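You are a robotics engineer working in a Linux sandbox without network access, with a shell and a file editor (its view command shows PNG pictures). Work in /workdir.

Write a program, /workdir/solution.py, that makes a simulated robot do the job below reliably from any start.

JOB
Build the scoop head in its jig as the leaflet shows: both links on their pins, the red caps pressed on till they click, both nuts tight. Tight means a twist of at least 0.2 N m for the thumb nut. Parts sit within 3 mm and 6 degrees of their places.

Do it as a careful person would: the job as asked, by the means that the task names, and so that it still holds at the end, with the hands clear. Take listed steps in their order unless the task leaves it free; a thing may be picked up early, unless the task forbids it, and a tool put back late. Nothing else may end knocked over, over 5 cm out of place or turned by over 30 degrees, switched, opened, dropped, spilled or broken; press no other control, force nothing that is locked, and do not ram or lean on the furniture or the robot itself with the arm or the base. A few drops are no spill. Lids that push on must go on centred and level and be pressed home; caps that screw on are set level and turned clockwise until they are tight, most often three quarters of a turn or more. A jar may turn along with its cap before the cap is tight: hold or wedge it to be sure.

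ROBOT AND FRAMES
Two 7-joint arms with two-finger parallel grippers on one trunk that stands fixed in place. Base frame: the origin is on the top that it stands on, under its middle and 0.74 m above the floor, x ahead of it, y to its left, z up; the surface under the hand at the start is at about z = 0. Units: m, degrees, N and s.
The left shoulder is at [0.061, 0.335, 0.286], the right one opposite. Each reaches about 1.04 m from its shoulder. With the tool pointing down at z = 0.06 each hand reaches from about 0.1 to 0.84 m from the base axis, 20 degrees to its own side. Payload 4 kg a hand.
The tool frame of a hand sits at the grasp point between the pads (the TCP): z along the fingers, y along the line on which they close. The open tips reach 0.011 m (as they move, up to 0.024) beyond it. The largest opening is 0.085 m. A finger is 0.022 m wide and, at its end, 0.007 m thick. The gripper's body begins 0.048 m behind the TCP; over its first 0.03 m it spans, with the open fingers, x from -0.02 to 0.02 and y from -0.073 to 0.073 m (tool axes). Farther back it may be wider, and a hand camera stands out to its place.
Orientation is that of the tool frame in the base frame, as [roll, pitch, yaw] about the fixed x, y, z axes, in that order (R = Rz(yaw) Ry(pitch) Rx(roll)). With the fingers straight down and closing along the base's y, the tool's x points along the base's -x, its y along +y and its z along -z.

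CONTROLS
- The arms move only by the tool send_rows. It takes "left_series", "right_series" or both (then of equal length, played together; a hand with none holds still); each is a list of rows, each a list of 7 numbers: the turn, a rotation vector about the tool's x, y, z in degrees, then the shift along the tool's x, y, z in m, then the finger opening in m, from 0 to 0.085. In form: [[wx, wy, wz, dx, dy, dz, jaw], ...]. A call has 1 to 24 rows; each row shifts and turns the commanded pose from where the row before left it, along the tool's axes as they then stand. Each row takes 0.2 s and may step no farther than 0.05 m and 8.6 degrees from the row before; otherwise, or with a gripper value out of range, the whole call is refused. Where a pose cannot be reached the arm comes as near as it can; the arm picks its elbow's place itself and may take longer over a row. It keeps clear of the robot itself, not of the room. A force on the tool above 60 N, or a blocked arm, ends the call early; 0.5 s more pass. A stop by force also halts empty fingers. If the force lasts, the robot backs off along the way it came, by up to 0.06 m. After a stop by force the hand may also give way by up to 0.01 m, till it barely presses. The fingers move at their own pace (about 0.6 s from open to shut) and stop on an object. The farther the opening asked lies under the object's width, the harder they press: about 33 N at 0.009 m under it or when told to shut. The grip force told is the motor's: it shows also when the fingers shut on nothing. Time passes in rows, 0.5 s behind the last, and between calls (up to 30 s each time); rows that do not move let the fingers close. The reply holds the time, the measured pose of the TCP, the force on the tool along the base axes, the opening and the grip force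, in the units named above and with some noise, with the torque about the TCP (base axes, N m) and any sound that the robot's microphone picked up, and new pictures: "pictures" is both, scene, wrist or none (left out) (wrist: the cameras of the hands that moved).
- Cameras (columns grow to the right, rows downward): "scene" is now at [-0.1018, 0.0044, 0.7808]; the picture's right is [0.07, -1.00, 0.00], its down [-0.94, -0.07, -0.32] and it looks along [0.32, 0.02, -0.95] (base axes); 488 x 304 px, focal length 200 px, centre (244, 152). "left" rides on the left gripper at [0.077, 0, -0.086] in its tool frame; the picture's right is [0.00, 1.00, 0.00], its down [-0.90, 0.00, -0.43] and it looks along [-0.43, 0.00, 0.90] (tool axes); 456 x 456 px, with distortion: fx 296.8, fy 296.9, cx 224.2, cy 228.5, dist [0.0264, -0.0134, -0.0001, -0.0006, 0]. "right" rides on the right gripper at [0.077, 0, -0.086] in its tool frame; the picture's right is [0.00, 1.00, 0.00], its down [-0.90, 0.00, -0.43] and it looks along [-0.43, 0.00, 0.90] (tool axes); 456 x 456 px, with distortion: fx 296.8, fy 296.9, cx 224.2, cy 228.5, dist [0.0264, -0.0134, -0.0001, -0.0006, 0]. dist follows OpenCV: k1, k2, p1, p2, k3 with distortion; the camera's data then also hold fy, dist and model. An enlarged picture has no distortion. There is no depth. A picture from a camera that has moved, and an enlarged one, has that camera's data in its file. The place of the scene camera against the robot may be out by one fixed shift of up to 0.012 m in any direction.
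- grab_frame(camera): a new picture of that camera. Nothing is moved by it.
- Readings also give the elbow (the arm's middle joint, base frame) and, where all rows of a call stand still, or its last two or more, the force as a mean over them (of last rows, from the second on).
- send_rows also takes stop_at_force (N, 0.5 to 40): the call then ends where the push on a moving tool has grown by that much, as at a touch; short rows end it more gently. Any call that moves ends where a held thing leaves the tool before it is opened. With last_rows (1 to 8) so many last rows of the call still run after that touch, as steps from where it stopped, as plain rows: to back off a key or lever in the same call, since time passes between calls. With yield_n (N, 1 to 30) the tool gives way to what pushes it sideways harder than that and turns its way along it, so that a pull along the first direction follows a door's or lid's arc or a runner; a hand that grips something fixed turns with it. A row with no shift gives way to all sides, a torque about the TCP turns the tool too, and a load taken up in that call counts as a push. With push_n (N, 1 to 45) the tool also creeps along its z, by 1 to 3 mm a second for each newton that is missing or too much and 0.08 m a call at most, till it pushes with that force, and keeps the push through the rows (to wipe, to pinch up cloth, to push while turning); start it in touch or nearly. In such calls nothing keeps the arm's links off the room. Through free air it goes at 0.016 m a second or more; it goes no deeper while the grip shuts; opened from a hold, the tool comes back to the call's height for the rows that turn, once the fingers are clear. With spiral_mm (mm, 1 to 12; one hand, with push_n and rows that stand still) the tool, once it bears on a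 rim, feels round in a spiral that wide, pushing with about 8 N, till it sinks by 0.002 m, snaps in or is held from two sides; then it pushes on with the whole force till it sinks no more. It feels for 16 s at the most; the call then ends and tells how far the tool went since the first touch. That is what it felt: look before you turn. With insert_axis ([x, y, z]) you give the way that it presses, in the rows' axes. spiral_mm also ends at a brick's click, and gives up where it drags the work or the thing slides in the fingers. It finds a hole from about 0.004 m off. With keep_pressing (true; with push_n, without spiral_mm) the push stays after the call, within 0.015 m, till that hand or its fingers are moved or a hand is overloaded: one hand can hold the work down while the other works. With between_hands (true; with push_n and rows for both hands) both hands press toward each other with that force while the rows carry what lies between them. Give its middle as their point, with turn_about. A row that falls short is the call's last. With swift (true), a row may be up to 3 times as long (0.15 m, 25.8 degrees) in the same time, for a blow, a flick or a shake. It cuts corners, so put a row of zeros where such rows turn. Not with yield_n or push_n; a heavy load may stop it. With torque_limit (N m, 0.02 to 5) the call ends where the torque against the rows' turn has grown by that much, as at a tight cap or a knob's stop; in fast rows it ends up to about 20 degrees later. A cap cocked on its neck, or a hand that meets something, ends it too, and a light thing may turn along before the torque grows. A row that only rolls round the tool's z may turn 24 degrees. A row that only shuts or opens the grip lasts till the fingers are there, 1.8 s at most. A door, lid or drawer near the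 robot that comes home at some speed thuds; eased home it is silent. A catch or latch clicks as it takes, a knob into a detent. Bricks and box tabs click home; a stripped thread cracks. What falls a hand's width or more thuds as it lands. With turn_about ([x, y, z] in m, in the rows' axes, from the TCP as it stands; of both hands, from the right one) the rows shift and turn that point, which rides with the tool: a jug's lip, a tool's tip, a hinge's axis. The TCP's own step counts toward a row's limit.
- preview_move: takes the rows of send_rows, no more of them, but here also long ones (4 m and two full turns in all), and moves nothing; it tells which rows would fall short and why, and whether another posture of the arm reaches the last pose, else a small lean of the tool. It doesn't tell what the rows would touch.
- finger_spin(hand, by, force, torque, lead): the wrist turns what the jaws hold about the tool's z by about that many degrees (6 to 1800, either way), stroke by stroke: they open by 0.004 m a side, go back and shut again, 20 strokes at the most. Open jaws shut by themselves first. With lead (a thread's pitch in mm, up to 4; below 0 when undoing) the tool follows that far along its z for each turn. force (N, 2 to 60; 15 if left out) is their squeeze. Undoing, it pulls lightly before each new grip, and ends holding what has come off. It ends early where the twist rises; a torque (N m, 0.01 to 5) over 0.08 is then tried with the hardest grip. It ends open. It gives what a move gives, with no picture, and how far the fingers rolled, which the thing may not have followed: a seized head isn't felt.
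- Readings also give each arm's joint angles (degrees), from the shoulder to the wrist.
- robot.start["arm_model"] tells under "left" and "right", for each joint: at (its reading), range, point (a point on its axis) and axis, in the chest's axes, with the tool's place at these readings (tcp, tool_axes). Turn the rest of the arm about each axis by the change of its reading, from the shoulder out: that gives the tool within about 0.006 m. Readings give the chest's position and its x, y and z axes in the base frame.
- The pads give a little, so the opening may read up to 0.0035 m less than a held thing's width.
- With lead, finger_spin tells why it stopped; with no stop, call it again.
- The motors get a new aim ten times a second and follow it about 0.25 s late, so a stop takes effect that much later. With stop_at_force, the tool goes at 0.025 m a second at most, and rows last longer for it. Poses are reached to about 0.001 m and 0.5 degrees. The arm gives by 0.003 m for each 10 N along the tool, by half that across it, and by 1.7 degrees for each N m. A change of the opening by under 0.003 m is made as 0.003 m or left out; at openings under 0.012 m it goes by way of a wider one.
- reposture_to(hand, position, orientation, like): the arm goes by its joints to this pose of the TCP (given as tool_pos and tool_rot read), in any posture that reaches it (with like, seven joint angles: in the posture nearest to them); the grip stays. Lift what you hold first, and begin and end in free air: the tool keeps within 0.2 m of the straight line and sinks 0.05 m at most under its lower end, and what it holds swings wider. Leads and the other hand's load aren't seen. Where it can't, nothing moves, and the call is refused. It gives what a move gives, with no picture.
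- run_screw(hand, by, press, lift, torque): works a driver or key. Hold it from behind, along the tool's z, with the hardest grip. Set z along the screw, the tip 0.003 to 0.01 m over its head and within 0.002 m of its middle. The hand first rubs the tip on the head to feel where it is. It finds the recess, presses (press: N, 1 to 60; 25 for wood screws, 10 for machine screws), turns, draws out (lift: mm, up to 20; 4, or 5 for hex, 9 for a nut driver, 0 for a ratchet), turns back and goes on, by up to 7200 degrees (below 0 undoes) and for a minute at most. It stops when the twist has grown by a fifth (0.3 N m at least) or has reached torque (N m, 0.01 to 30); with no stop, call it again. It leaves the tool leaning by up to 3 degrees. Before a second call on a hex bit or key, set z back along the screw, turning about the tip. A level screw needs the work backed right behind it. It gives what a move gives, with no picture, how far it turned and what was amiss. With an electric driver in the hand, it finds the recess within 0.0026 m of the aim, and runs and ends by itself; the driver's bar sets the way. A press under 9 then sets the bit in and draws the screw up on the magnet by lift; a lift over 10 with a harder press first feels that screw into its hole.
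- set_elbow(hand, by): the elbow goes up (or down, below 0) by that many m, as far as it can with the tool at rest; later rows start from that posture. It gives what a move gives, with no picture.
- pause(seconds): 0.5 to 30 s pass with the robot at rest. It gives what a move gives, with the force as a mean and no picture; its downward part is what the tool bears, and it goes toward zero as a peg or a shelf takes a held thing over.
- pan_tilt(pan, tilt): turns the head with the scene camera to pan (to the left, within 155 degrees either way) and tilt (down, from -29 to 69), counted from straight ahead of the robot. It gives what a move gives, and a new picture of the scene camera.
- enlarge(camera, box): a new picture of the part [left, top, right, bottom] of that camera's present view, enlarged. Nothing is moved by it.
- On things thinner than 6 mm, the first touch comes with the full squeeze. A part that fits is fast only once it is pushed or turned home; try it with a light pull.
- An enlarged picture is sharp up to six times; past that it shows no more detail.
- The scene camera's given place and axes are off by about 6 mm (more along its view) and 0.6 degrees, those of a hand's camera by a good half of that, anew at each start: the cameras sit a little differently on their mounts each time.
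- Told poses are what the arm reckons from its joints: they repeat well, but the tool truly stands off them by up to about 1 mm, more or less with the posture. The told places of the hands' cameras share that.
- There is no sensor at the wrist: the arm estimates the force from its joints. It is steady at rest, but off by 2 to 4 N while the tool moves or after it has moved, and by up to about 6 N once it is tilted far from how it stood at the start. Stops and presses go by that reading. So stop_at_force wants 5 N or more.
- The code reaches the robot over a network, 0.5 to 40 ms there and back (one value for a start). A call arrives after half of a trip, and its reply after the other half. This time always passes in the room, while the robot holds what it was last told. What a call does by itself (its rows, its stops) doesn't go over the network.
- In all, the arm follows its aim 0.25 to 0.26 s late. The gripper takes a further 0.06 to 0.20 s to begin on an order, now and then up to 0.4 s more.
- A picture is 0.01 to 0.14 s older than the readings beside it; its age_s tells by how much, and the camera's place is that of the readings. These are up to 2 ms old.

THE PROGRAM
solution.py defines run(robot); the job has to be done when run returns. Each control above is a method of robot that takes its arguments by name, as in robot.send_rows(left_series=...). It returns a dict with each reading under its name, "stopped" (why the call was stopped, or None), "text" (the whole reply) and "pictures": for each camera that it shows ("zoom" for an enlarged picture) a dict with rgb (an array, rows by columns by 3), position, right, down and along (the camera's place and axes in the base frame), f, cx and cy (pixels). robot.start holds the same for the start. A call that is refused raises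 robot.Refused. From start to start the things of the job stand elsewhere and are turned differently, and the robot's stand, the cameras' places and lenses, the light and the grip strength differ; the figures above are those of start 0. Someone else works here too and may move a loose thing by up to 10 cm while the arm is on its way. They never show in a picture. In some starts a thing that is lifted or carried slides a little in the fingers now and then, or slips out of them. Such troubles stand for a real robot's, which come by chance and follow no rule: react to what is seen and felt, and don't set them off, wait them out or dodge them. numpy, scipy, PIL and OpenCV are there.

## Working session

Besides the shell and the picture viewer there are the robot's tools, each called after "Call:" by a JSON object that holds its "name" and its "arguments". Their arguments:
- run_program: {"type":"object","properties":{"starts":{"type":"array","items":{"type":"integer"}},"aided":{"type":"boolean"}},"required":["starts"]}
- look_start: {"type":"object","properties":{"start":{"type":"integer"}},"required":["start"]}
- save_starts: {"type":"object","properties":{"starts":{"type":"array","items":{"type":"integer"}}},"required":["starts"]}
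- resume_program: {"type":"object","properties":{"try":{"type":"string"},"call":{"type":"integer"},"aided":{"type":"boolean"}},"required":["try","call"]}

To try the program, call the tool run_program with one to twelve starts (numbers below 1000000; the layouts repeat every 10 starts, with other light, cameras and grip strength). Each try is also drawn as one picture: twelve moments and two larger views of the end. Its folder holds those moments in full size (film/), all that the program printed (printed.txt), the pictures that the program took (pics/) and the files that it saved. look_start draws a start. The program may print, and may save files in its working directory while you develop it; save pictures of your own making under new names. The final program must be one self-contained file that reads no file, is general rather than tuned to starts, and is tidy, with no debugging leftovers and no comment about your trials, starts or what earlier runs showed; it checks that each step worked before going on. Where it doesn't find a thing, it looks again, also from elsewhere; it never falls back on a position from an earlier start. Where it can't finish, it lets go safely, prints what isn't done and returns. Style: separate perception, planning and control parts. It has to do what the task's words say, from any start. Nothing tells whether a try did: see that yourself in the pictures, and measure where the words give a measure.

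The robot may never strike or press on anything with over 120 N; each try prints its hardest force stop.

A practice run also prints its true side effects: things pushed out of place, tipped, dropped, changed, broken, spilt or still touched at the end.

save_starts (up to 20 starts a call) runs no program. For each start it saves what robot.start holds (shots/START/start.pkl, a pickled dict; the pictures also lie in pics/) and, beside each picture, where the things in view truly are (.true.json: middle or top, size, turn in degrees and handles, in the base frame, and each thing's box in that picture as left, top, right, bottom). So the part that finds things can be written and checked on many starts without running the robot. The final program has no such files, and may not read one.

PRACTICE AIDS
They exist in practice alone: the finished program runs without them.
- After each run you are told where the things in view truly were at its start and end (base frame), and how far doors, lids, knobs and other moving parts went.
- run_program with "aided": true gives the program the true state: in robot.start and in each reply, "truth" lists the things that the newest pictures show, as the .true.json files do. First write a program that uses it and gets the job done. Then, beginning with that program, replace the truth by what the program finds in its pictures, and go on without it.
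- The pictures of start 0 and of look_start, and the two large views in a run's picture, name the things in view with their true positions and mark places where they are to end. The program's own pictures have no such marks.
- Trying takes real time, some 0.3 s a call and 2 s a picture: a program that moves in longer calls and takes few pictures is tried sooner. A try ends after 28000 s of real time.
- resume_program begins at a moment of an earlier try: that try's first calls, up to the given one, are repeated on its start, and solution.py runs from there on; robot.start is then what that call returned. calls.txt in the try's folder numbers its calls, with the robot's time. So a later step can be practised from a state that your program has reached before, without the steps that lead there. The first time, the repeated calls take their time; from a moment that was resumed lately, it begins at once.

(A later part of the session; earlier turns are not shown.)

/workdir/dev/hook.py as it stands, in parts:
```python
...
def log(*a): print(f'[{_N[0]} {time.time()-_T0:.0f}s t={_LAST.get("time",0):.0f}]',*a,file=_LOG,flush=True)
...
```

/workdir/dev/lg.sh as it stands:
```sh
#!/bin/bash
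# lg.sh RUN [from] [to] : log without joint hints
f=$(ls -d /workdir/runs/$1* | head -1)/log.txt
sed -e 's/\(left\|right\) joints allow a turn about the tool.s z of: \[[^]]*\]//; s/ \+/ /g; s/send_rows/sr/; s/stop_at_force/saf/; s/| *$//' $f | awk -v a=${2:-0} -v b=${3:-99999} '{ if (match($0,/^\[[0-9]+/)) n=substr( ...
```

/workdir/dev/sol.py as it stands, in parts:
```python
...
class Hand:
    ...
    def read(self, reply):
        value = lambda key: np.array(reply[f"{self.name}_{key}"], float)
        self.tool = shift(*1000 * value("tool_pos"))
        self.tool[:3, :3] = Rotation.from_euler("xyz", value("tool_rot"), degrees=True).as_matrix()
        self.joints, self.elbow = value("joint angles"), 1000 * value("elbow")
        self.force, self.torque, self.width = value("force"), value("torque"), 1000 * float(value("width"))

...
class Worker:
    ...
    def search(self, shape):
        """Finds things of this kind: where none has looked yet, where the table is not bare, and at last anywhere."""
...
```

```bash
cd /workdir; W=230 dev/lg.sh 029_start59 203 345
```

```text
[203 297s t=256] fit jig [203] (227.3,74.4,-0.0 yaw -89.7 lean 0.1) d [-0.04 -0.01 0.03 0. 0. -0.04] sup 0.95
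[203 297s t=256] fit left jaw [203] (241.4,74.3,21.5 yaw -88.9 lean 0.1) d [ 0.08 0. 0.1 -0. -0. -0.34] sup 0.63
[203 297s t=256] fit right jaw [203] (213.3,74.3,21.4 yaw -88.8 lean 0.1) d [ 0.09 -0.03 0.11 0. -0. -0.29] sup 0.93
[203 297s t=256] fit slider [203] (226.5,117.7,52.0 yaw -89.6 lean 0.1) d [ 1.74 -0.57 0.03 0. 0. 0.12] sup 0.97
[203 297s t=256] fit slider [203] (226.4,117.8,52.4 yaw -89.7 lean 0.1) d [-0.06 -0.09 0.42 0.02 -0.03 -0.06] sup 0.97
[203 297s t=256] seen_in_place -> True 1.5s
[203 297s t=256] === STEP left link
[203 297s t=256] search jig
[203 297s t=256] search link
[203 297s t=256] choose (-11.9,23.7,61.0 yaw 21.3 lean 0.0)
[203 298s t=256] choose -> left link at (176.1,-298.1,15.6 yaw 93.9 lean 0.1) grasp (175.2,-284.8,43.6 yaw 93.9 lean 165.0) open 23.4 merit 5 direct False onward False rest 0 goal (130.0,-72.3,0.0 yaw 120.0 lean 0.0) 1.0s
[203 298s t=256] calibrate left
[203 298s t=256] look_at_part left 
[204 300s t=261] . sr l 11 [ 177.3 -273.5 154. ] [-179.8 15. 94.1] w 32.0 F [-1.5 -2. -2.4] 
[205 301s t=261] update 0.1 s cover 328,-64,1; cap 433,-211,-0; link 176,480,15; cap 325,335,-2; nut 226,349,0; board 234,500,0; board 233,-298,-1; link 176,-302,15
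[206 302s t=261] fit_loose link [206] (176.3,-301.9,14.8 yaw 94.4 lean 0.0) d [-0.05 0.01 -0. 0.08 0.17 0.1 ] sup 0.99
[206 302s t=261] choose (-11.9,23.7,61.0 yaw 21.3 lean 0.0) left
[206 303s t=261] choose -> left link at (176.3,-301.9,14.8 yaw 94.4 lean 0.0) grasp (175.3,-288.6,42.8 yaw 94.4 lean 165.0) open 23.4 merit 2 direct False onward False rest 0 goal (150.0,-72.4,0.0 yaw 150.0 lean 0.0) 1.2s
[206 303s t=261] pick left 
[207 305s t=264] . sr l 1 [ 174.7 -289.2 137.7] [-179.9 15.2 94.1] w 23.9 F [-0.9 -1.7 -0.9] 
[208 306s t=265] . sr l 4 [ 175.2 -287.9 57.9] [-179.9 14.9 94.4] w 23.9 F [-1.4 -1.3 -0.2] 
[209 307s t=265] fit_loose link [209] (175.9,-301.4,14.7 yaw 94.4 lean 0.0) d [ 0.6 0.35 -0.12 -0. 0. 0.02] sup 0.96
[209 307s t=265] fit_loose link [209, 206] (176.1,-302.3,14.0 yaw 94.3 lean 0.0) d [-0.89 -0.14 -0.65 0. 0.02 -0.05] sup 0.84
[210 307s t=266] . sr l 1 [ 175.8 -289.8 58.6] [-179.9 14.9 94.4] w 23.9 F [-1.6 -0.7 -0.3] 
[211 308s t=267] . sr l 1 [ 174.4 -289.2 58.7] [-179.9 14.9 94.4] w 23.9 F [-0.7 -0.8 -1.1] 
[212 308s t=267] . sr l 1 [ 175.5 -288.8 58.6] [-179.9 14.9 94.4] w 23.9 F [-1.6 -1. -1.3] 
[213 309s t=269] . sr l 4 {'saf': 8} [ 175.9 -288.3 41.7] [-179.9 14.9 94.5] w 23.9 F [-1.7 -1.2 1. ] 
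[214 310s t=270] . sr l 1 [ 175.7 -288.2 42.6] [-179.9 14.9 94.4] w 11.7 F [-1.7 -1.8 -0.3] 
[215 311s t=271] . sr l 2 [ 176. -288.4 50.2] [-179.9 14.9 94.4] w 11.7 F [-2.2 -0.9 -2. ] 
[216 313s t=273] . sr l 7 [ 175. -287.7 140.9] [-179.9 14.9 94.5] w 11.7 F [-0.6 -2. -3.6] 
[216 313s t=273] put_down left (150.0,-72.4,0.0 yaw 150.0 lean 0.0)
[217 315s t=275] . sr l 10 [ 177.2 -181.6 140.6] [179.9 5.8 32.3] w 11.7 F [-0.9 -2.2 -0.3] 
[218 317s t=278] . sr l 10 [162.6 -79.6 140.7] [179.9 15.1 -29.9] w 11.7 F [-0.9 -2. -1.7] 
[219 318s t=278] look_at_load left
[220 319s t=278] fit_held link [220] (150.0,-72.7,112.7 yaw 150.4 lean 0.4) d [ 0.32 0.24 0.52 -0.08 -0.27 0.32] sup 0.96
[220 319s t=278] update 0.0 s cover 328,-64,1; cap 433,-211,-0; link 176,480,15; cap 325,335,-2; nut 226,349,0; board 234,500,0; board 233,-298,-1
[221 321s t=280] . sr l 5 [162.8 -78.7 52.2] [-179.9 14.6 -30.4] w 11.7 F [-0.4 -0.4 -0.2] 
[222 322s t=281] . sr l 4 {'saf': 8} [162.6 -78.9 35.5] [-179.9 14.6 -30.4] w 11.7 F [-1.3 -0.8 -0.5] 
[223 324s t=283] . sr l 8 {'saf': 6} [162.9 -79.1 28. ] [-179.9 14.9 -30.5] w 11.7 F [-1.7 -0.8 -0.6] | stopped in row 8 (left hand): the force on the tool changed by as much as was asked; the commanded pose now lies on the row's 
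[224 325s t=284] . sr l 1 [162.9 -79.1 28. ] [179.8 14.5 -30.5] w 19.2 F [-1.6 -0.6 -0.8] 
[225 325s t=285] . sr l 4 [162.9 -79. 43.8] [179.8 14.5 -30.5] w 19.2 F [-3. -1.6 -2. ] 
[226 326s t=287] . sr l 5 [163. -79.1 138.4] [179.8 14.4 -30.5] w 19.2 F [-1. -2.1 -2.3] 
[226 326s t=287] search link
[226 326s t=287] choose (-11.9,23.7,61.0 yaw 21.3 lean 0.0)
[226 326s t=287] choose -> left link at (150.0,-72.4,0.0 yaw 150.0 lean 0.0) grasp (140.5,-66.9,26.0 yaw -30.0 lean 180.0) open 23.4 merit 33 direct True onward False rest 0 goal (250.9,86.5,61.0 yaw -68.5 lean 0.1) 0.2s
[226 326s t=287] calibrate left
[226 326s t=287] look_at_part left 
[227 327s t=288] . sr l 2 [128.5 -59.1 136.3] [-179.8 0.2 -30.3] w 19.2 F [-2.3 -1.8 -0.6] 
[228 328s t=288] update 0.1 s cover 328,-64,1; cap 433,-211,-0; link 176,480,15; cap 325,335,-2; nut 226,349,0; board 234,500,0; board 233,-298,-1; link 150,-72,-1
[229 329s t=288] fit_loose link [229] (151.2,-72.3,-0.1 yaw 149.9 lean 0.0) d [-0.98 -0.03 0.79 -0.01 0.01 0.13] sup 0.99
[229 329s t=288] choose (-11.9,23.7,61.0 yaw 21.3 lean 0.0) left
[229 329s t=288] choose -> left link at (151.2,-72.3,-0.1 yaw 149.9 lean 0.0) grasp (141.7,-66.8,25.9 yaw -30.1 lean 180.0) open 23.4 merit 33 direct True onward False rest 0 goal (250.9,86.5,61.0 yaw -68.5 lean 0.1) 0.0s
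[229 329s t=288] pick left 
[230 330s t=289] . sr l 1 [142.3 -67. 136.1] [-179.8 0.2 -29.9] w 23.1 F [-3. -1.6 0. ] 
[231 331s t=291] . sr l 5 [141.4 -67.4 42.5] [179.9 0. -30.3] w 23.1 F [-1.3 -1.5 -1. ] 
[232 332s t=291] fit_loose link [232] (150.8,-72.4,0.2 yaw 149.9 lean 0.0) d [ 0.39 0.26 0.35 -0. 0. -0. ] sup 0.97
[232 332s t=291] fit_loose link [232, 229] (151.0,-72.3,0.3 yaw 149.8 lean 0.0) d [-0.17 -0.13 0.1 0. 0. -0.05] sup 0.81
[233 333s t=292] . sr l 1 [141.4 -67.4 42.2] [179.9 0. -30.3] w 23.1 F [-1.5 -1.5 -0.9] 
[234 334s t=293] . sr l 4 {'saf': 8} [140.9 -66.3 26. ] [179.9 0. -30.3] w 23.1 F [-1.2 -2.2 -0.9] 
[235 335s t=294] . sr l 1 [141.2 -67.2 26.3] [179.9 0. -29.8] w 11.7 F [-1. -1.4 -0.3] 
[236 336s t=295] . sr l 2 [141.9 -66.4 34.1] [179.9 0. -29.8] w 11.7 F [-2.1 -1.4 -2.6] 
[237 337s t=297] . sr l 7 [141.7 -66.8 138.2] [179.9 0. -29.8] w 11.7 F [-1.8 -1.9 -0.6] 
[237 337s t=297] insert left left link 
[237 337s t=297] aim left left link 
[238 339s t=299] . sr l 7 [260.4 102. 137.7] [-179.7 0. -68.6] w 11.7 F [-1.3 -2.7 -1.7] 
[239 340s t=299] look_at_load left
[240 340s t=299] fit_held link [240] (264.4,91.6,111.6 yaw -68.1 lean 0.4) d [ 0.04 -0.21 -0.16 0.02 -0.13 0.44] sup 0.94
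[240 341s t=299] fit jig [239, 240] (227.4,74.9,0.3 yaw -89.8 lean 0.1) d [-0.49 0.07 0.35 0.01 0.01 -0.04] sup 0.92
[240 341s t=299] fit left jaw [239, 240] (241.3,74.7,21.8 yaw -89.3 lean 0.1) d [ 0.08 -0.15 0.01 0.01 0. -0.35] sup 0.93
[240 341s t=299] fit right jaw [239, 240] (213.2,75.0,21.8 yaw -89.2 lean 0.1) d [-0.22 -0.23 0.06 0.02 -0.01 -0.4 ] sup 0.87
[240 341s t=299] fit slider [239, 240] (226.5,118.6,52.3 yaw -89.6 lean 0.1) d [-0.35 -0.14 0. 0. 0. 0.04] sup 0.91
[241 341s t=300] . sr l 1 [246.8 97.3 138.2] [179.8 0. -69.4] w 11.7 F [-0.2 -1.8 -0.4] 
[242 343s t=301] . sr l 3 [247.3 97.1 108.1] [179.8 0. -69.4] w 11.7 F [ 0.1 -0.6 -0.6] 
[242 343s t=301] slide_on left left link (247.1,97.2,87.5 yaw -69.2 lean 179.9)
[243 346s t=303] . sr l 8 {'saf': 8} [247.1 96.7 88.1] [179.8 0. -69.3] w 11.7 F [-0.6 -1.6 -0.4] | stopped in row 8 (left hand): the force on the tool changed by as much as was asked; the commanded pose now lies on the row's line
[244 347s t=304] . sr l 1 [247.1 96.7 88. ] [179.8 0. -69.3] w 17.7 F [-0.5 -1.3 -1.3] 
[245 348s t=306] . sr l 5 [247. 96.2 104.5] [179.8 -0.1 -69.4] w 17.7 F [-1.9 -1.1 -2.1] 
[246 348s t=307] . sr l 2 [247.2 97.4 136.6] [179.8 -0.1 -69.4] w 17.7 F [-1.4 -2.3 -1.9] 
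[246 348s t=307] seen_in_place left left link
[247 349s t=307] . sr l 1 [241.4 108.1 143.3] [179.8 -0.1 -69.4] w 17.7 F [-1.1 -2.7 -0.9] 
[248 350s t=307] fit jig [248] (226.5,76.0,0.3 yaw -89.7 lean 0.1) d [-1.09 -0.87 -0.04 0.01 0. 0.13] sup 0.88
[248 350s t=307] fit left jaw [248] (240.5,75.8,21.8 yaw -89.3 lean 0.1) d [ 0.06 0.02 -0.02 -0. 0.01 -0.15] sup 0.95
[248 350s t=307] fit right jaw [248] (212.3,76.1,21.7 yaw -88.9 lean 0.1) d [ 0. 0. -0.05 0. 0. 0.2 ] sup 0.87
[248 350s t=307] fit slider [248] (225.6,119.5,52.3 yaw -89.4 lean 0.1) d [ 0.15 0.12 0. -0. 0. 0.04] sup 0.99
[248 350s t=307] fit link [248] (250.5,86.9,61.8 yaw -69.0 lean 0.0) d [ 1.14 0.12 0.51 0.01 0.06 -0.41] sup 0.98
[248 350s t=307] seen_in_place -> True 1.7s
[248 350s t=307] === STEP right link
[248 350s t=307] search jig
[248 350s t=307] search link
[248 350s t=307] choose (-11.9,-24.0,61.0 yaw -19.9 lean 0.0)
[248 351s t=307] choose -> left link at (176.0,480.5,15.1 yaw 110.3 lean 0.1) grasp (171.0,494.1,43.5 yaw 110.4 lean 155.1) open 23.4 merit 6 direct False onward False rest 0 goal (70.8,147.9,0.0 yaw 120.0 lean 0.0) 1.2s
[248 351s t=307] calibrate left
[248 351s t=307] look_at_part left 
[249 354s t=312] . sr l 12 [302.9 370.6 146.3] [174.6 11.7 24.1] w 17.7 F [-0.7 -2.3 -1.5] 
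[250 356s t=314] . sr l 11 [161.5 523.7 147.6] [-179.9 24.8 110.3] w 17.7 F [-0.6 -2.3 -0.4] 
[251 357s t=314] update 0.1 s cover 328,-64,1; board 233,-298,-1; board 234,501,-1; link 178,490,14; cap 326,335,-1; nut 226,350,-0
[252 358s t=314] fit_loose link [252] (178.6,490.3,14.7 yaw 101.1 lean 0.0) d [ 0.15 -0.27 0.4 -0.13 0.05 -0.05] sup 0.77
[252 358s t=314] examine left 
[253 359s t=315] . sr l 1 [164.5 533.7 145.8] [-179.9 24.8 110.3] w 17.7 F [ 0.7 -2.2 0. ] 
[254 360s t=315] update 0.1 s cover 328,-64,1; board 233,-298,-1; board 234,501,-1; link 179,491,15; cap 326,335,0; nut 227,351,-0
[255 361s t=315] fit_fallen link [255] (179.4,486.9,10.6 yaw 101.0 lean 3.2) d [ 0.97 -3.2 -7.73 0.41 3.67 100.91] sup 1.0
[256 363s t=319] . sr l 8 [210.9 442.9 138.3] [-179.8 -19.9 119.9] w 17.7 F [-1.9 -0.7 -0.5] 
[257 364s t=319] update 0.1 s cover 328,-64,1; board 233,-298,-1; cap 326,335,0; nut 227,351,-0; board 234,502,-1; link 178,491,14
[258 366s t=319] fit_fallen link [258, 255] (178.1,490.7,15.3 yaw 101.1 lean 0.9) d [ -1.44 3.67 0.75 -0.53 -0.93 101.08] sup 1.0
[259 369s t=324] . sr l 14 [237.1 532.5 138.2] [-179.9 40.1 30.2] w 17.7 F [-0.7 -2.5 -1.4] 
[260 370s t=324] update 0.1 s cover 328,-64,1; board 233,-298,-1; cap 326,335,0; board 247,504,-0
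[261 373s t=324] fit_fallen link [261, 258, 255] (178.1,490.7,15.4 yaw -78.9 lean 0.5) d [ 0.03 -0.05 -3.9 -0.31 0.5 -78.91] sup 1.0
[261 373s t=324] choose (-11.9,-24.0,61.0 yaw -19.9 lean 0.0) left
[261 374s t=324] choose -> left link at (178.1,490.6,15.4 yaw -78.9 lean 0.0) grasp (175.3,504.9,43.8 yaw 101.1 lean 155.0) open 23.4 merit 8 direct False onward False rest 0 goal (70.7,127.9,0.0 yaw 120.0 lean 0.0) 1.0s
[261 374s t=324] pick left 
[262 377s t=329] . sr l 9 [175.1 505. 138.7] [179.7 24.8 100.9] w 23.7 F [-1.1 -1.4 -0.9] 
[263 378s t=331] . sr l 4 [174.5 505.3 59.4] [-179.5 25.3 100.9] w 23.7 F [-1.8 -1.2 -0.6] 
[264 378s t=331] fit_loose link [264] (178.5,490.6,15.3 yaw -78.7 lean 0.0) d [ 0.14 0.36 -0.15 -0. 0.01 0.17] sup 1.0
[264 378s t=331] fit_loose link [264, 255, 258, 261] (178.2,490.7,15.4 yaw -78.9 lean 0.1) d [-0.15 -0.24 0.15 -0.01 0.04 -0.2 ] sup 1.0
[265 379s t=331] . sr l 1 [175.8 504.7 59.9] [179.9 24.6 101.2] w 23.7 F [-1.3 -1.5 -1.6] 
[266 380s t=332] . sr l 1 [176.4 504.8 60. ] [179.9 25.1 101.2] w 23.7 F [-2.7 -2.2 -0.8] 
[267 380s t=333] . sr l 1 [175. 505.4 59.8] [179.9 25.1 101.2] w 23.7 F [-2.6 -2.3 -1.7] 
[268 381s t=334] . sr l 4 {'saf': 8} [174.7 505.2 44. ] [179.9 25.2 101.2] w 23.7 F [-0.5 -2.7 0.3] 
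[269 382s t=335] . sr l 1 [174.7 505.2 44. ] [179.9 25.2 101.2] w 11.7 F [-0.4 -2.8 0.3] 
[270 383s t=336] . sr l 3 [174.5 505. 51.8] [179.9 25.1 101.2] w 11.7 F [-1.5 -2.3 -1.9] 
[271 385s t=338] . sr l 6 [174.5 505.2 141.3] [179.9 25.1 101.2] w 11.7 F [-2.1 -1. -1.3] 
[271 385s t=338] put_down left (70.7,127.9,0.0 yaw 120.0 lean 0.0)
[272 387s t=341] . sr l 13 [265.8 277.8 140.5] [179.7 25.1 20.4] w 11.7 F [-1.6 -0.5 -2.4] 
[273 391s t=344] . sr l 13 [ 78. 115. 139.7] [-179.7 25.3 -59.8] w 11.7 F [-0.5 -0.9 -1.5] 
[274 393s t=346] . reposture_to l [ 78.4 115.3 140.7] [-179.4 25.2 -59.9] w 11.7 F [-1.2 0.1 -2.1] 
[275 394s t=346] look_at_load left
[276 395s t=346] fit_held link [276] (70.8,128.6,111.7 yaw 120.1 lean 0.5) d [ 0.32 0.24 -0.51 -0.07 0.17 0.28] sup 0.92
[276 395s t=346] update 0.0 s cover 328,-64,1; board 233,-298,-1; cap 326,335,0; board 247,504,-0
[277 396s t=348] . sr l 5 [ 78. 114.1 52.6] [180. 25.2 -60.2] w 11.7 F [-1.7 -0.7 -0.5] 
[278 399s t=349] . sr l 4 {'saf': 8} [ 77.9 113.9 36.8] [-180. 25.3 -60.2] w 11.7 F [-0.9 -0.5 -0.4] 
[279 400s t=351] . sr l 8 {'saf': 6} [ 78. 113.7 29. ] [180. 25.2 -60.2] w 11.7 F [-0.9 -1.3 1.7] | stopped in row 8 (left hand): the force on the tool changed by as much as was asked; the commanded pose now lies on the row's line
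[280 401s t=352] . sr l 1 [ 78.1 113.8 28.9] [179.5 25.3 -60.4] w 19.2 F [-0.6 -1. 0.4] 
[281 402s t=354] . sr l 5 [ 77.9 114.2 44.8] [179.5 25.3 -60.4] w 19.2 F [-1.6 -2.6 -2.6] 
[282 403s t=355] . sr l 5 [ 78.1 113.9 139. ] [179.4 25.2 -60.4] w 19.2 F [-2. -2.7 -2.2] 
[282 403s t=355] search link
[282 403s t=355] choose (-11.9,-24.0,61.0 yaw -19.9 lean 0.0)
[282 403s t=355] choose -> right link at (70.7,127.9,0.0 yaw 120.0 lean 0.0) grasp (65.2,137.4,26.0 yaw 120.0 lean 180.0) open 23.4 merit 34 direct True onward False rest 0 goal (202.4,87.8,61.3 yaw -109.5 lean 0.1) 0.0s
[282 403s t=355] calibrate right
[282 403s t=355] look_at_part right 
[282 403s t=355] make_way left 
[283 405s t=358] . sr l 10 [354.8 234.6 246.8] [178.3 11.7 -7.6] w 19.2 F [-1.7 -1.7 -0.3] 
[284 407s t=361] . sr l 9 [365.5 587.3 339.4] [179.7 0. 39.9] w 19.2 F [-0.9 -2.9 -1. ] 
[284 407s t=361] make_way -> True 3.7s
[285 409s t=364] . sr r 10 [ 458.4 -209. 270.3] [180. 0.1 -30.9] w 17.9 F [ 0.6 -0.1 0.2] 
[286 410s t=366] . sr r 10 [314.3 21.1 198.6] [-179.9 -0.1 49.1] w 17.7 F [2.5 0.8 0.8] 
[287 413s t=370] . sr r 9 [ 81.1 119.6 136.2] [179.7 0.2 120. ] w 17.9 F [ 1.6 -1.2 1.1] 
[288 416s t=372] . reposture_to r [ 81.6 118.9 136.5] [179.6 0.4 120.1] w 17.9 F [ 0.4 0.5 -0.1] 
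[289 417s t=372] update 0.1 s cover 328,-64,1; board 233,-298,-1; cap 326,335,0; board 247,504,-0; link 70,126,0
[290 417s t=372] fit_loose link [290] (70.1,126.2,0.2 yaw 119.8 lean 0.0) d [ 0.17 -0.01 0.13 0.09 0.09 0.08] sup 0.98
[290 417s t=372] choose (-11.9,-24.0,61.0 yaw -19.9 lean 0.0) right
[290 417s t=372] choose -> right link at (70.1,126.2,0.2 yaw 119.8 lean 0.0) grasp (64.7,135.7,26.2 yaw 119.8 lean 180.0) open 23.4 merit 34 direct True onward False rest 0 goal (202.4,87.8,61.3 yaw -109.5 lean 0.1) 0.0s
[290 417s t=372] pick right 
[291 419s t=374] . sr r 1 [ 64.7 136.5 136.5] [180. -0.3 119.6] w 23.9 F [ 0.9 -0.3 0.8] 
[292 420s t=375] . sr r 5 [ 64.9 134.9 41.6] [-179.9 0. 119.9] w 23.7 F [-0.3 1.2 0.6] 
[293 421s t=375] fit_loose link [293] (69.9,126.3,0.3 yaw 119.8 lean 0.0) d [ 0.24 0.14 0.19 0. -0. -0.05] sup 0.99
[293 421s t=375] fit_loose link [293, 290] (70.1,126.2,0.1 yaw 119.8 lean 0.0) d [-0.2 -0.09 -0.24 -0. 0.01 0.04] sup 0.98
[294 421s t=376] . sr r 1 [ 64.6 136.8 42. ] [-179.9 0. 120. ] w 23.9 F [0.5 0.6 0. ] 
[295 422s t=377] . sr r 1 [ 64.9 135.4 42.5] [-179.9 0. 119.9] w 23.7 F [-0.1 0.5 -0.6] 
[296 423s t=378] . sr r 4 {'saf': 8} [ 64. 135.5 25.9] [-179.9 0.1 120. ] w 23.7 F [0.3 0.1 1.9] 
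[297 425s t=379] . sr r 1 [ 64. 135.5 26. ] [-179.9 0. 120. ] w 11.7 F [0.2 0.2 2.2] 
[298 426s t=380] . sr r 3 [ 63.9 135.2 34.1] [-179.9 0. 120. ] w 11.7 F [ 1. 0. -1.4] 
[299 429s t=383] . sr r 7 [ 63.8 135.1 137.6] [-179.9 0. 120. ] w 11.7 F [ 2.6 0.6 -1. ] 
[299 429s t=383] insert right right link 
[299 429s t=383] aim right right link 
[300 432s t=385] . sr r 8 [193. 102.2 137.8] [179.9 0. 70.6] w 11.7 F [-0.3 0.5 1. ] 
[301 433s t=385] look_at_load right
[302 435s t=385] fit_held link [302] (189.6,91.9,112.0 yaw -109.4 lean 0.1) d [-0.26 0.16 0.08 -0.04 0.12 0.02] sup 0.93
[302 435s t=385] fit jig [301, 302] (227.4,74.6,0.3 yaw -89.8 lean 0.1) d [ 1.35 0.89 -0.02 0. -0.02 -0.15] sup 0.9
[302 435s t=385] fit left jaw [301, 302] (241.5,74.1,22.0 yaw -89.3 lean 0.1) d [ 0.29 0.08 0.25 -0.01 0.01 0.22] sup 0.84
[302 435s t=385] fit right jaw [301, 302] (213.3,74.6,21.8 yaw -87.6 lean 0.1) d [ 0.12 0.15 0.08 -0.01 0.01 1.48] sup 0.81
[302 435s t=385] fit slider [301, 302] (226.8,118.2,52.3 yaw -89.6 lean 0.1) d [-0.07 0.21 0.03 -0. -0. -0. ] sup 0.96
[303 436s t=386] . sr r 1 [206.3 96.7 137.9] [-180. 0. 70.6] w 11.7 F [ 0. -0.9 0. ] 
[304 439s t=388] . sr r 4 [207. 96.2 107.6] [180. 0.1 71.1] w 11.7 F [ 1.2 -0.5 -0.7] 
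[304 439s t=388] slide_on right right link (207.1,96.4,87.0 yaw 70.9 lean 179.8)
[305 441s t=389] . sr r 8 {'saf': 8} [207.4 96.8 101.9] [-180. 0.6 71.1] w 11.7 F [ 1. 0.6 -0.6] | stopped in row 5 (right hand): the force on the tool changed by as much as was asked; the commanded pose now lies on the row's line
[306 443s t=390] . sr r 2 {'push_n': 6} [208. 96.4 96.6] [179.7 0.3 71. ] w 11.7 F [-1.7 2. 1.1] 
[307 447s t=392] . sr r 5 {'saf': 12} [208. 96.2 89.9] [179.7 0.3 70.9] w 11.7 F [ 0.1 -0.3 1.9] | stopped in row 5 (right hand): the force on the tool changed by as much as was asked; the commanded pose now lies on the row's line
[308 450s t=393] . sr r 2 {'push_n': 6} [207.9 96.3 89.7] [179.7 0.2 70.9] w 11.7 F [-0.1 -1.2 5.3] 
[309 452s t=394] . sr r 2 {'push_n': 6} [206.9 97. 89.9] [179.6 0. 70.8] w 11.7 F [ 2.6 -0.8 4.6] 
[310 454s t=394] . sr r 2 {'push_n': 6} [207.4 96.5 89.8] [179.8 -0.1 71.1] w 11.7 F [-0.2 1.7 4.4] 
[311 457s t=395] . sr r 2 {'push_n': 6} [207.3 97. 89.9] [179.7 0.1 70.8] w 11.7 F [-0.3 -3. 7.4] 
[312 459s t=396] . sr r 2 {'push_n': 6} [207.7 96.7 89.9] [179.9 0.2 71. ] w 11.7 F [-3.5 -1.2 5.3] 
[313 461s t=397] . sr r 2 {'push_n': 6} [207.9 96.3 89.7] [179.8 -0.1 71. ] w 11.7 F [-1.7 2. 5.6] 
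[314 463s t=398] . sr r 2 {'push_n': 6} [207.4 96.1 89.5] [179.7 -0.3 70.9] w 11.7 F [1.1 3. 5.2] 
[315 466s t=399] . sr r 2 {'push_n': 6} [207.1 96.5 89.6] [179.6 -0.1 70.8] w 11.7 F [ 2.2 -1.1 6.9] 
[316 468s t=400] . sr r 2 {'push_n': 6} [206.8 98. 89.7] [179.6 0.1 70.8] w 11.7 F [ 0.1 -3.8 7.5] 
[317 470s t=401] . sr r 2 {'push_n': 6} [206.9 98.1 89.8] [179.9 0.3 70.9] w 11.7 F [-2.7 -2.9 5.7] 
[318 472s t=402] . sr r 2 {'push_n': 6} [208.1 97. 89.9] [-180. 0.3 71. ] w 11.7 F [-6. -1.7 7.7] 
[319 474s t=403] . sr r 2 {'push_n': 6} [208.1 96.1 89.8] [-180. 0.1 70.8] w 11.7 F [-3.2 3.3 3.9] 
[320 476s t=404] . sr r 2 {'push_n': 6} [207.9 95.8 89.6] [179.8 -0.3 70.8] w 11.7 F [-1.2 4.8 4.9] 
[321 479s t=404] . sr r 2 {'push_n': 6} [207.1 95.6 89.5] [179.6 -0.3 70.8] w 11.7 F [2.1 2.5 5.4] 
[322 481s t=405] . sr r 2 {'push_n': 6} [206.1 96.1 89.7] [179.5 -0.2 70.7] w 11.7 F [ 1.7 -1.8 8.7] 
[323 483s t=406] . sr r 2 {'push_n': 6} [205.8 98.4 89.7] [179.7 0.1 70.9] w 11.7 F [-1. -1.8 7.2] 
[324 485s t=407] . sr r 2 {'push_n': 6} [205.9 98.8 89.8] [179.8 0.3 70.8] w 11.7 F [-3.8 -3.4 8.5] 
[325 487s t=408] . sr r 2 {'push_n': 6} [207. 97.9 90. ] [180. 0.5 70.9] w 11.7 F [-6.4 -2.1 6.4] 
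[326 489s t=409] . sr r 2 [208.4 96.7 92.8] [-179.9 0.7 70.7] w 11.7 F [-4.6 -1.5 -1.4] 
[327 492s t=410] . sr r 3 [210.5 98.9 140. ] [-180. 0.4 70.9] w 11.7 F [ 1.9 1.1 -1.3] 
[327 492s t=410] aim right right link 
[328 493s t=411] . sr r 1 [193.3 100.5 137.5] [179.5 0.1 70.9] w 11.7 F [ 2.1 -1. -1.2] 
[329 493s t=411] look_at_load right
[330 495s t=411] fit_held link [330] (190.3,90.5,111.9 yaw -108.9 lean 0.9) d [-0.45 0.09 0.17 -0.02 -0.77 0.19] sup 0.75
[330 495s t=411] fit jig [329, 330] (226.9,74.6,-0.2 yaw -89.8 lean 0.1) d [-0.02 -0.45 -0.49 -0.01 -0.01 0. ] sup 0.91
[330 495s t=411] fit left jaw [329, 330] (240.8,74.1,21.6 yaw -87.2 lean 0.1) d [ 0.08 -0.16 0.05 0.01 0. 2.05] sup 0.89
[330 495s t=411] fit right jaw [329, 330] (213.1,74.5,21.4 yaw -86.1 lean 0.1) d [ 0.12 0.19 0.09 -0.01 0.01 1.46] sup 0.75
[330 495s t=411] fit slider [329, 330] (226.6,118.9,51.8 yaw -89.8 lean 0.1) d [-0.66 0.22 0.01 -0. 0. -0.2 ] sup 0.68
[331 496s t=412] . sr r 1 [206.4 94.6 137.6] [-179.8 -0.7 71.4] w 11.7 F [ 0.3 -0.7 -1.2] 
[332 498s t=413] . sr r 4 [206.8 96. 107. ] [179.6 -0.5 71.8] w 11.7 F [0.4 0.3 1.2] 
[333 499s t=414] . sr r 1 [206.9 94.9 107.6] [179.7 -0.4 71.7] w 11.7 F [-0.3 -0.3 0.7] 
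[333 499s t=414] slide_on right right link (206.5,95.2,86.5 yaw 71.5 lean 179.4)
[334 502s t=416] . sr r 9 {'saf': 8} [206.4 95.6 97.2] [179.7 -0.5 71.7] w 11.7 F [-0.6 -0.6 2. ] | stopped in row 6 (right hand): the force on the tool changed by as much as was asked; the commanded pose now lies on the row's lin
[335 503s t=417] . sr r 2 {'push_n': 6} [206.5 95.6 97.1] [179.8 -0.6 71.8] w 11.7 F [-2.4 -0.4 5.1] 
[336 505s t=418] . sr r 2 {'push_n': 6} [206.5 95.5 97. ] [179.7 -0.7 71.7] w 11.7 F [-1.3 0.3 4.9] 
[337 507s t=419] . sr r 2 {'push_n': 6} [206.4 95.6 97. ] [179.6 -0.7 71.7] w 11.7 F [ 0.5 -0.8 5.3] 
[338 509s t=420] . sr r 2 {'push_n': 6} [206.5 95.4 97. ] [179.8 -0.9 71.8] w 11.7 F [-1.2 1.9 4.2] 
[339 511s t=420] . sr r 2 {'push_n': 6} [206.5 96.1 97. ] [179.7 -0.7 71.7] w 11.7 F [-0.3 -3.2 7.2] 
[340 513s t=421] . sr r 2 {'push_n': 6} [207. 96. 96.9] [179.9 -0.7 71.8] w 11.7 F [-3.4 0.1 4.7] 
[341 515s t=422] . sr r 2 {'push_n': 6} [206.9 95.5 96.8] [179.8 -0.9 71.7] w 11.7 F [-1.5 2.7 3.1] 
[342 517s t=423] . sr r 2 {'push_n': 6} [206.8 95.3 96.8] [179.7 -1.1 71.6] w 11.7 F [0.9 1.2 4.8] 
[343 518s t=424] . sr r 2 {'push_n': 6} [206.4 95.4 96.9] [179.6 -0.9 71.6] w 11.7 F [ 1.5 -1.9 6.3] 
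[344 521s t=425] . sr r 2 {'push_n': 6} [206.2 96.3 97. ] [179.6 -0.7 71.7] w 11.7 F [ 0.1 -3.9 7.1] 
[345 522s t=426] . sr r 2 {'push_n': 6} [207. 97.1 97.1] [179.8 -0.6 71.8] w 11.7 F [-2.4 -3.1 5.4] 
```

```bash
cd /workdir; W=200 dev/lg.sh 029_start59 345 605 | grep -v push_n | grep 'fit \|fit_held\|slide_on\|saf\|STEP\|!!\|choose ->' | cut -c1-150; ls runs/029_start59*/ov | awk -F_ '$1>=300 && $1<=360' | tr '\n' ' '
```

```text
[358 544s t=436] fit_held link [358] (190.6,90.1,111.3 yaw -108.4 lean 0.4) d [ 0.22 0.01 -0.1 -0.03 -0.18 0.02] sup 0.78
[358 544s t=436] fit jig [357, 358] (227.0,74.5,0.0 yaw -90.0 lean 0.1) d [ 0.14 0.06 0.22 -0.02 -0.01 -0.18] sup 0.92
[358 544s t=436] fit left jaw [357, 358] (240.8,73.9,21.7 yaw -86.8 lean 0.1) d [-0.07 -0.12 -0.04 0.01 -0. 0.62] sup 0.89
[358 544s t=436] fit right jaw [357, 358] (213.3,74.3,21.7 yaw -86.0 lean 0.1) d [ 0.12 0.13 0.08 -0.01 0.01 0.31] sup 0.72
[358 544s t=436] fit slider [357, 358] (226.6,119.6,52.0 yaw -90.0 lean 0.1) d [-0.77 -0.25 0.01 0. 0. 0.01] sup 0.54
[360 547s t=438] slide_on right right link (206.5,95.2,86.9 yaw 72.0 lean 179.3)
[361 551s t=440] . sr r 8 {'saf': 8} [206.8 95.6 97. ] [-180. -0.9 71.8] w 11.7 F [-0.9 -0.8 0.6] | stopped in row 7 (right hand): the force on the to
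[382 598s t=459] !! Trouble the right link did not go on
[387 610s t=468] fit_held link [387] (350.0,66.3,111.7 yaw 89.9 lean 0.3) d [ 0.12 -0.09 -0.24 0. -0.09 -0.18] sup 0.83
[389 614s t=472] . sr r 4 {'saf': 8} [350.3 57.7 34.2] [179.6 -0.8 -90.1] w 11.7 F [ 0.6 -1.7 1.8] 
[390 616s t=474] . sr r 8 {'saf': 6} [350. 57.7 26.7] [179.6 -1.1 -90.1] w 11.7 F [ 0.7 -0.8 1.4] | stopped in row 8 (right hand): the force on the to
[393 620s t=478] === STEP right link
[393 620s t=478] choose -> right link at (350.5,66.9,0.0 yaw 90.0 lean 0.0) grasp (350.5,55.9,26.0 yaw -90.0 lean 180.0) open 23.4 merit 32 direct Tru
[396 622s t=479] choose -> right link at (350.4,68.5,0.1 yaw 89.9 lean 0.0) grasp (350.4,57.5,26.1 yaw -90.1 lean 180.0) open 23.4 merit 32 direct Tru
[401 627s t=484] . sr r 4 {'saf': 8} [350.4 57.2 25.7] [179.8 -0.1 -90.2] w 23.7 F [ 1.1 -1. 1.1] 
[409 643s t=497] fit_held link [409] (191.0,88.2,111.1 yaw -107.7 lean 0.2) d [ 0.03 0.18 0.36 -0.01 0.08 0.05] sup 0.93
[409 643s t=497] fit jig [408, 409] (227.2,74.3,0.1 yaw -89.9 lean 0.1) d [ 0.24 0.17 0.05 0.01 -0.01 0.13] sup 0.92
[409 643s t=497] fit left jaw [408, 409] (240.8,73.7,21.8 yaw -86.8 lean 0.1) d [-0.02 -0.13 -0.01 0.01 -0. -0.13] sup 0.93
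[409 643s t=497] fit right jaw [408, 409] (213.3,74.1,21.8 yaw -86.0 lean 0.1) d [-0.03 -0.12 0.01 0.01 -0. -0.18] sup 0.85
[409 643s t=497] fit slider [408, 409] (226.7,119.3,52.1 yaw -89.7 lean 0.1) d [-0.03 0.11 0.01 0. 0. 0.13] sup 0.54
[411 646s t=499] slide_on right right link (207.0,95.9,86.4 yaw 72.0 lean 179.8)
[412 650s t=501] . sr r 8 {'saf': 8} [206.5 96.6 95.4] [179.9 0.2 72.2] w 11.7 F [ 1.7 -3.1 0.6] | stopped in row 7 (right hand): the force on the too
[436 700s t=521] fit_held link [436] (190.8,88.9,111.6 yaw -107.7 lean 0.1) d [-0.03 -0.01 -0.01 -0.01 0.5 -0.01] sup 0.94
[436 700s t=521] fit jig [435, 436] (227.3,74.5,0.1 yaw -89.8 lean 0.1) d [-0.25 0.09 0.03 0.01 -0.01 0.03] sup 0.93
[436 700s t=521] fit left jaw [435, 436] (240.9,74.0,21.8 yaw -86.7 lean 0.1) d [-0.05 -0.06 -0.03 0. -0. 0.09] sup 0.91
[436 700s t=521] fit right jaw [435, 436] (213.3,74.4,21.8 yaw -85.8 lean 0.1) d [-0.08 -0.09 -0.01 0. -0.01 0.15] sup 0.9
[436 700s t=521] fit slider [435, 436] (226.8,119.6,52.1 yaw -89.7 lean 0.1) d [-0.03 0.03 0. 0. 0. -0. ] sup 0.53
[438 704s t=524] slide_on right right link (207.1,96.4,86.4 yaw 72.0 lean 179.3)
[439 707s t=525] . sr r 8 {'saf': 8} [207.4 97.2 95.1] [179.9 0.2 71.8] w 11.7 F [ 1.3 -0.7 0.8] | stopped in row 7 (right hand): the force on the too
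[463 751s t=546] fit_held link [463] (190.5,89.9,112.9 yaw -108.0 lean 0.2) d [-0.13 -0.01 0.05 -0.01 0.45 -0.04] sup 0.95
[463 751s t=546] fit jig [462, 463] (226.7,74.8,0.1 yaw -89.7 lean 0.1) d [-0.3 -0.56 0.05 -0.04 -0. 0.09] sup 0.9
[463 751s t=546] fit left jaw [462, 463] (240.3,74.4,21.8 yaw -86.6 lean 0.1) d [-0.03 -0.02 -0.02 -0. -0. -0.05] sup 0.92
[463 751s t=546] fit right jaw [462, 463] (213.0,74.6,21.9 yaw -86.1 lean 0.1) d [ 0.12 0.17 0.09 -0.01 0.01 -0.38] sup 0.74
[463 752s t=546] fit slider [462, 463] (226.4,120.0,52.1 yaw -89.6 lean 0.1) d [-0.05 0.16 0.01 0. -0. -0.05] sup 0.6
[466 755s t=548] slide_on right right link (206.7,96.7,86.3 yaw 72.1 lean 178.8)
[467 758s t=550] . sr r 8 {'saf': 8} [207.4 96.9 95.3] [179.9 1. 72. ] w 11.7 F [ 0.4 -0.1 1.7] | stopped in row 7 (right hand): the force on the tool
[488 792s t=570] !! Trouble the right link did not go on
[493 802s t=578] fit_held link [493] (391.9,66.3,111.3 yaw 90.1 lean 0.3) d [ 0.18 -0.04 -0.29 0.04 0.05 0. ] sup 0.98
[495 807s t=581] . sr r 4 {'saf': 8} [390.8 55.1 33.9] [-179.7 1.1 -89.8] w 11.7 F [ 1.5 -0.5 1.3] 
[496 811s t=584] . sr r 8 {'saf': 6} [390.3 55.4 25.4] [-180. 1.1 -90.2] w 11.7 F [-0.9 -0.1 1.7] | stopped in row 8 (right hand): the force on the to
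[499 815s t=587] === STEP right link
[499 815s t=587] choose -> right link at (390.5,66.8,0.0 yaw 90.0 lean 0.0) grasp (390.5,55.8,26.0 yaw -90.0 lean 180.0) open 23.4 merit 32 direct Tru
[502 818s t=588] choose -> right link at (390.5,67.0,0.1 yaw 89.9 lean 0.0) grasp (390.5,56.0,26.1 yaw -90.1 lean 180.0) open 23.4 merit 32 direct Tru
[507 823s t=594] . sr r 4 {'saf': 8} [390.6 56.7 24.8] [-179.9 0.1 -89.9] w 23.7 F [-0.2 -0.1 1.3] 
[515 836s t=606] fit_held link [515] (189.4,90.8,112.4 yaw -108.2 lean 0.4) d [-0.18 0.15 0.08 -0.01 0.26 0.02] sup 0.88
[515 836s t=606] fit jig [514, 515] (227.0,74.7,-0.0 yaw -89.8 lean 0.1) d [ 0.12 0.35 -0.16 0.01 -0.01 -0.04] sup 0.92
[515 836s t=606] fit left jaw [514, 515] (240.6,74.3,21.6 yaw -86.6 lean 0.1) d [-0.04 -0.03 -0.02 0. -0. 0.08] sup 0.95
[515 836s t=606] fit right jaw [514, 515] (213.3,74.4,21.8 yaw -86.3 lean 0.1) d [ 0.05 0.03 0.06 -0. 0. -0.16] sup 0.8
[515 836s t=606] fit slider [514, 515] (226.7,119.8,52.0 yaw -89.8 lean 0.1) d [ 0.11 -0.08 0.02 -0. 0. -0.13] sup 0.57
[517 839s t=609] slide_on right right link (206.7,95.6,86.5 yaw 72.0 lean 179.6)
[518 842s t=610] . sr r 8 {'saf': 8} [206.8 95.8 96. ] [179.9 0.3 72. ] w 11.7 F [ 0.1 -0.1 2.7] | stopped in row 6 (right hand): the force on the too
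[542 880s t=630] fit_held link [542] (190.5,90.4,111.5 yaw -108.0 lean 0.2) d [-0. -0.02 -0.02 -0.03 0.23 -0.02] sup 0.93
[542 880s t=630] fit jig [541, 542] (226.8,74.8,0.0 yaw -89.9 lean 0.1) d [-0.14 -0.23 0.06 -0.02 -0. -0.15] sup 0.93
[542 880s t=630] fit left jaw [541, 542] (240.4,74.5,21.6 yaw -86.6 lean 0.1) d [-0.06 0.01 -0.05 -0. -0. 0.16] sup 0.92
[542 881s t=630] fit right jaw [541, 542] (213.0,74.5,22.0 yaw -86.0 lean 0.1) d [ 0.08 -0.09 0.08 0.01 0. 0.5 ] sup 0.82
[542 881s t=630] fit slider [541, 542] (226.5,119.9,52.1 yaw -90.2 lean 0.1) d [-0.02 -0.05 0.02 -0. 0. -0.29] sup 0.6
[546 885s t=634] slide_on right right link (206.5,95.7,86.5 yaw 72.1 lean 179.4)
[547 887s t=636] . sr r 8 {'saf': 8} [206.9 96.4 96. ] [179.9 0.4 72.1] w 11.7 F [-0.4 -0.4 2.7] | stopped in row 7 (right hand): the force on the too
[571 934s t=656] fit_held link [571] (190.2,90.4,112.3 yaw -107.8 lean 0.3) d [ 0.01 0.01 -0.04 -0.03 0.08 0.03] sup 0.94
[571 934s t=656] fit jig [570, 571] (227.1,74.3,0.3 yaw -89.9 lean 0.1) d [ 0.5 0.31 0.25 -0.01 -0. 0.01] sup 0.92
[571 934s t=656] fit left jaw [570, 571] (240.7,74.0,21.9 yaw -86.6 lean 0.1) d [-0.01 -0.01 0.01 -0. -0. 0.02] sup 0.91
[571 934s t=656] fit right jaw [570, 571] (213.4,74.0,22.2 yaw -86.0 lean 0.1) d [-0.01 0.03 0.02 -0. -0. -0.04] sup 0.78
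[571 934s t=656] fit slider [570, 571] (226.8,119.5,52.3 yaw -90.4 lean 0.1) d [-0.06 -0.02 0.02 -0. 0. -0.17] sup 0.66
[574 937s t=659] slide_on right right link (206.8,95.3,86.8 yaw 72.1 lean 179.3)
[575 940s t=660] . sr r 8 {'saf': 8} [206.4 96.3 95.8] [179.9 0.5 72.1] w 11.7 F [-1.3 -0.2 2.9] | stopped in row 7 (right hand): the force on the too
[595 985s t=679] . sr r 4 {'saf': 12} [207.4 96.8 87.9] [180. 1. 71.9] w 11.7 F [-1.1 -1.8 3.6] | stopped in row 4 (right hand): the force on the tool
[600 990s t=683] fit jig [600] (226.6,74.3,0.5 yaw -89.9 lean 0.1) d [ 0.01 -0.51 0.18 0. -0. 0.02] sup 0.93
[600 990s t=683] fit left jaw [600] (240.2,74.0,22.0 yaw -86.6 lean 0.1) d [-0.05 0.01 -0.01 -0. -0. -0.08] sup 0.93
[600 990s t=683] fit right jaw [600] (212.9,74.1,22.4 yaw -86.9 lean 0.1) d [-0.11 0.03 -0.06 -0. -0. -0.91] sup 0.94
[600 990s t=683] fit slider [600] (226.5,119.7,52.5 yaw -90.0 lean 0.1) d [-0.19 0.19 0.01 -0. -0. 0.41] sup 0.93
[600 990s t=683] fit link [600] (203.8,86.3,62.5 yaw -108.8 lean 0.2) d [-1.36 0.2 1.02 -0.01 -0.05 -0.96] sup 0.99
[600 990s t=683] === STEP left cap
[600 990s t=683] choose -> left cap at (323.1,334.6,-0.5 yaw -0.0 lean 0.1) grasp (323.2,334.6,26.9 yaw -30.0 lean 179.9) open 26.0 merit 23 direct Tr
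[603 995s t=686] choose -> left cap at (324.6,335.3,-0.1 yaw 0.0 lean 0.0) grasp (324.6,335.3,27.3 yaw -30.0 lean 180.0) open 26.0 merit 23 direct Tru
0302_jig.png 0302_left_jaw.png 0302_link.png 0302_right_jaw.png 0302_slider.png 0330_jig.png 0330_left_jaw.png 0330_link.png 0330_right_jaw.png 0330_slider.png 0358_jig.png 0358_left_jaw.png 0358_link.png 0358_right_jaw.png 0358_slider.png 
```

```bash
cd /workdir; ls runs | tr '\n' ' '; cat > dev/slides.py <<'E'
import re,sys,glob,collections
out=collections.defaultdict(list)
for pat in sys.argv[1:]:
  for d in sorted(glob.glob(f'/workdir/runs/{pat}*')):
    try: L=open(d+'/log.txt').read().splitlines()
    except: continue
    for i,l in enumerate(L):
        m=re.search(r'\] slide_on (left|right) (.*?) \(([-\d.]+),([-\d.]+),([-\d.]+)',l)
        if m:
            z=float(m[5]);hs=[]
            for k in L[i+1:]:
                mm=re.search(r"send_rows \w \d+ \{'(stop_at_force|push_n)': \d+\} \[([^\]]*)\]",k)
                if not mm:
                    if 'TRUE' in k: continue
                    break
                hs.append(float(mm[2].split()[2])-z)
            out[m[2]].append(f"{d.split('start')[1]}:{hs[0]:.1f}"+(f">{hs[-1]:.1f}/{len(hs)}" if len(hs)>1 else ''))
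for k,v in out.items(): print(k,' '.join(v))
E
python3 dev/slides.py 025 026 027 028 029
```

```text
002_start1 003_start0 004_start0 005_start0 006_start0 007_start0 008_start0 009_start0 011_start10 011_start11 011_start12 011_start13 011_start14 011_start15 011_start16 011_start17 011_start18 011_start19 012_start0 013_start0 014_start0 015_start0 016_start0 017_start0 018_start0 019_start0 020_start0 021_start0 022_start0 023_start20 023_start21 023_start22 023_start23 024_start31 024_start32 024_start33 024_start34 024_start35 024_start36 024_start37 024_start38 024_start39 025_start40 025_start41 025_start42 025_start43 025_start44 025_start45 025_start46 025_start47 025_start48 025_start49 026_start10 026_start13 026_start15 026_start16 026_start18 027_start10 027_start13 027_start15 027_start16 027_start18 028_start40 028_start42 028_start43 028_start47 029_start50 029_start51 029_start52 029_start53 029_start54 029_start55 029_start56 029_start57 029_start58 029_start59 left jaw 40:0.9 41:-0.5 42:0.4 43:56.5>0.6/3 44:0.3 45:0.1 46:0.8 48:0.3 49:0.4 40:0.9 42:0.5 43:0.4 47:0.6 50:1.1 51:3.5>2.0/3 52:0.0 53:56.7>0.7/3 54:0.5 56:1.0 57:0.7 58:0.4 59:0.1
right jaw 40:-0.1 41:-0.2 42:0.7 43:48.4>-0.6/4 44:1.0 45:-1.0 46:-0.2 48:-0.5 49:-0.4 40:-0.2 42:-0.8 43:0.1 47:-0.5 50:0.2 51:0.5 52:-0.1 53:-0.2 54:-0.2 56:-0.1 57:0.0 58:0.3 59:-0.9
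front bush 40:0.7 41:0.5 42:0.0 43:0.2 44:43.9>-1.0/7 45:-0.4 46:0.3 48:-0.4 49:-0.2 40:2.3>-0.4/4 43:0.1 47:-0.1 50:-0.1 51:-0.4 52:-0.5 53:0.2 54:-0.1 56:0.2 57:0.3 58:-0.4 59:-0.4
back bush 40:0.1 41:-0.4 42:-0.7 43:0.5 44:-0.1 45:-0.6 46:-0.3 48:-0.3 49:0.0 40:-0.4 43:0.0 47:0.3 50:-0.1 51:0.0 52:-1.3 53:0.1 54:-0.1 56:-0.8 57:0.0 58:0.1 59:-0.8
slider 40:19.7>0.5/13 41:0.7 42:1.2 43:20.6>1.4/11 44:19.4>0.3/6 45:19.4>0.2/11 46:19.6>0.8/15 48:19.0>0.4/3 49:0.5 40:19.9>1.4/6 43:0.9 47:0.9 50:0.6 51:0.2 52:20.2>1.1/8 53:19.3>-1.4/3 54:0.7 56:1.4 57:20.5>1.6/18 58:19.5>0.7/11 59:1.4
left link 40:8.3>0.4/5 41:0.1 42:1.3 43:1.1 44:8.5>0.4/10 45:0.1 46:8.3>0.5/3 48:1.6 49:0.3 40:1.4 43:0.7 47:0.7 50:0.7 51:0.4 52:9.1>0.8/7 53:1.3 54:8.8>0.6/7 56:0.7 57:1.8 58:0.8 59:0.6
right link 40:1.1 41:0.6 42:1.4 43:1.5 44:8.5>1.9/12 45:0.4 46:0.9 48:1.7 49:1.4 40:8.8>0.4/17 43:0.9 47:1.1 50:1.3 51:0.7 52:0.6 53:0.9 54:0.7 56:1.5 57:0.4 58:0.9 59:14.9>3.0/21 59:10.7>10.3/20 59:10.1>9.9/20 59:9.0>8.7/20 59:8.7>8.9/20 59:9.0>9.1/20 59:9.5>9.4/20 59:9.5>9.2/20 59:9.0>1.1/21
left cap 40:1.1>-0.2/2 41:0.7>-0.4/2 42:0.9>-0.2/2 43:1.3>0.1/2 44:0.2>-1.0/2 45:-0.4 46:1.0>-0.2/2 48:0.6>-0.6/2 49:0.9>-0.2/2 40:0.9>-0.1/2 43:0.7>-0.7/3 47:-0.5 50:0.7>-0.4/2 51:0.7>-0.6/3 52:1.5 53:0.9 54:1.0>0.1/2 56:1.9>0.9/2 57:0.3>-0.8/2 58:0.7>-0.6/2 59:8.2>-0.7/21
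right cap 40:0.8>-0.2/2 41:1.5>0.3/3 43:1.2>0.0/2 44:0.0>-0.9/2 45:0.6>-0.6/2 46:-0.4 48:0.0 49:0.3>-0.9/2 40:1.2>0.0/2 43:1.4>0.3/2 47:1.2>-0.2/3 50:0.9>-0.4/2 51:1.1>-0.2/3 52:0.3>-0.8/2 53:1.7>0.5/2 54:1.8>0.4/3 56:-0.2>-1.2/2 57:1.1>0.1/2 58:0.2 59:1.7>1.1/2
cover 40:-0.6 41:-0.9 43:-0.6 44:-1.5 45:-1.7 46:-0.9 48:-1.0 49:-0.6 40:-1.1 43:-0.4 47:-1.4 50:25.0>-0.5/3 51:-1.6 52:-0.7 53:-0.5 54:-0.4 56:-0.7 57:-0.9 58:-0.7 59:-1.0
front nut 40:0.2 41:0.4 43:1.2 44:0.7 45:-0.2 46:0.4 48:0.3 49:0.1 40:0.4 43:0.8 47:0.0 50:-0.4 51:0.2 52:1.7 53:0.8 54:0.3 56:1.0 57:0.8 58:0.3 59:1.7
back nut 40:0.7 41:0.7 44:0.9 45:0.1 46:0.7 48:0.8 49:10.9>-0.5/4 40:0.0 47:0.9 50:0.2 51:1.0 52:13.2>1.7/4 53:0.7 54:0.0 56:1.1 57:1.0 58:0.7 59:0.0
```

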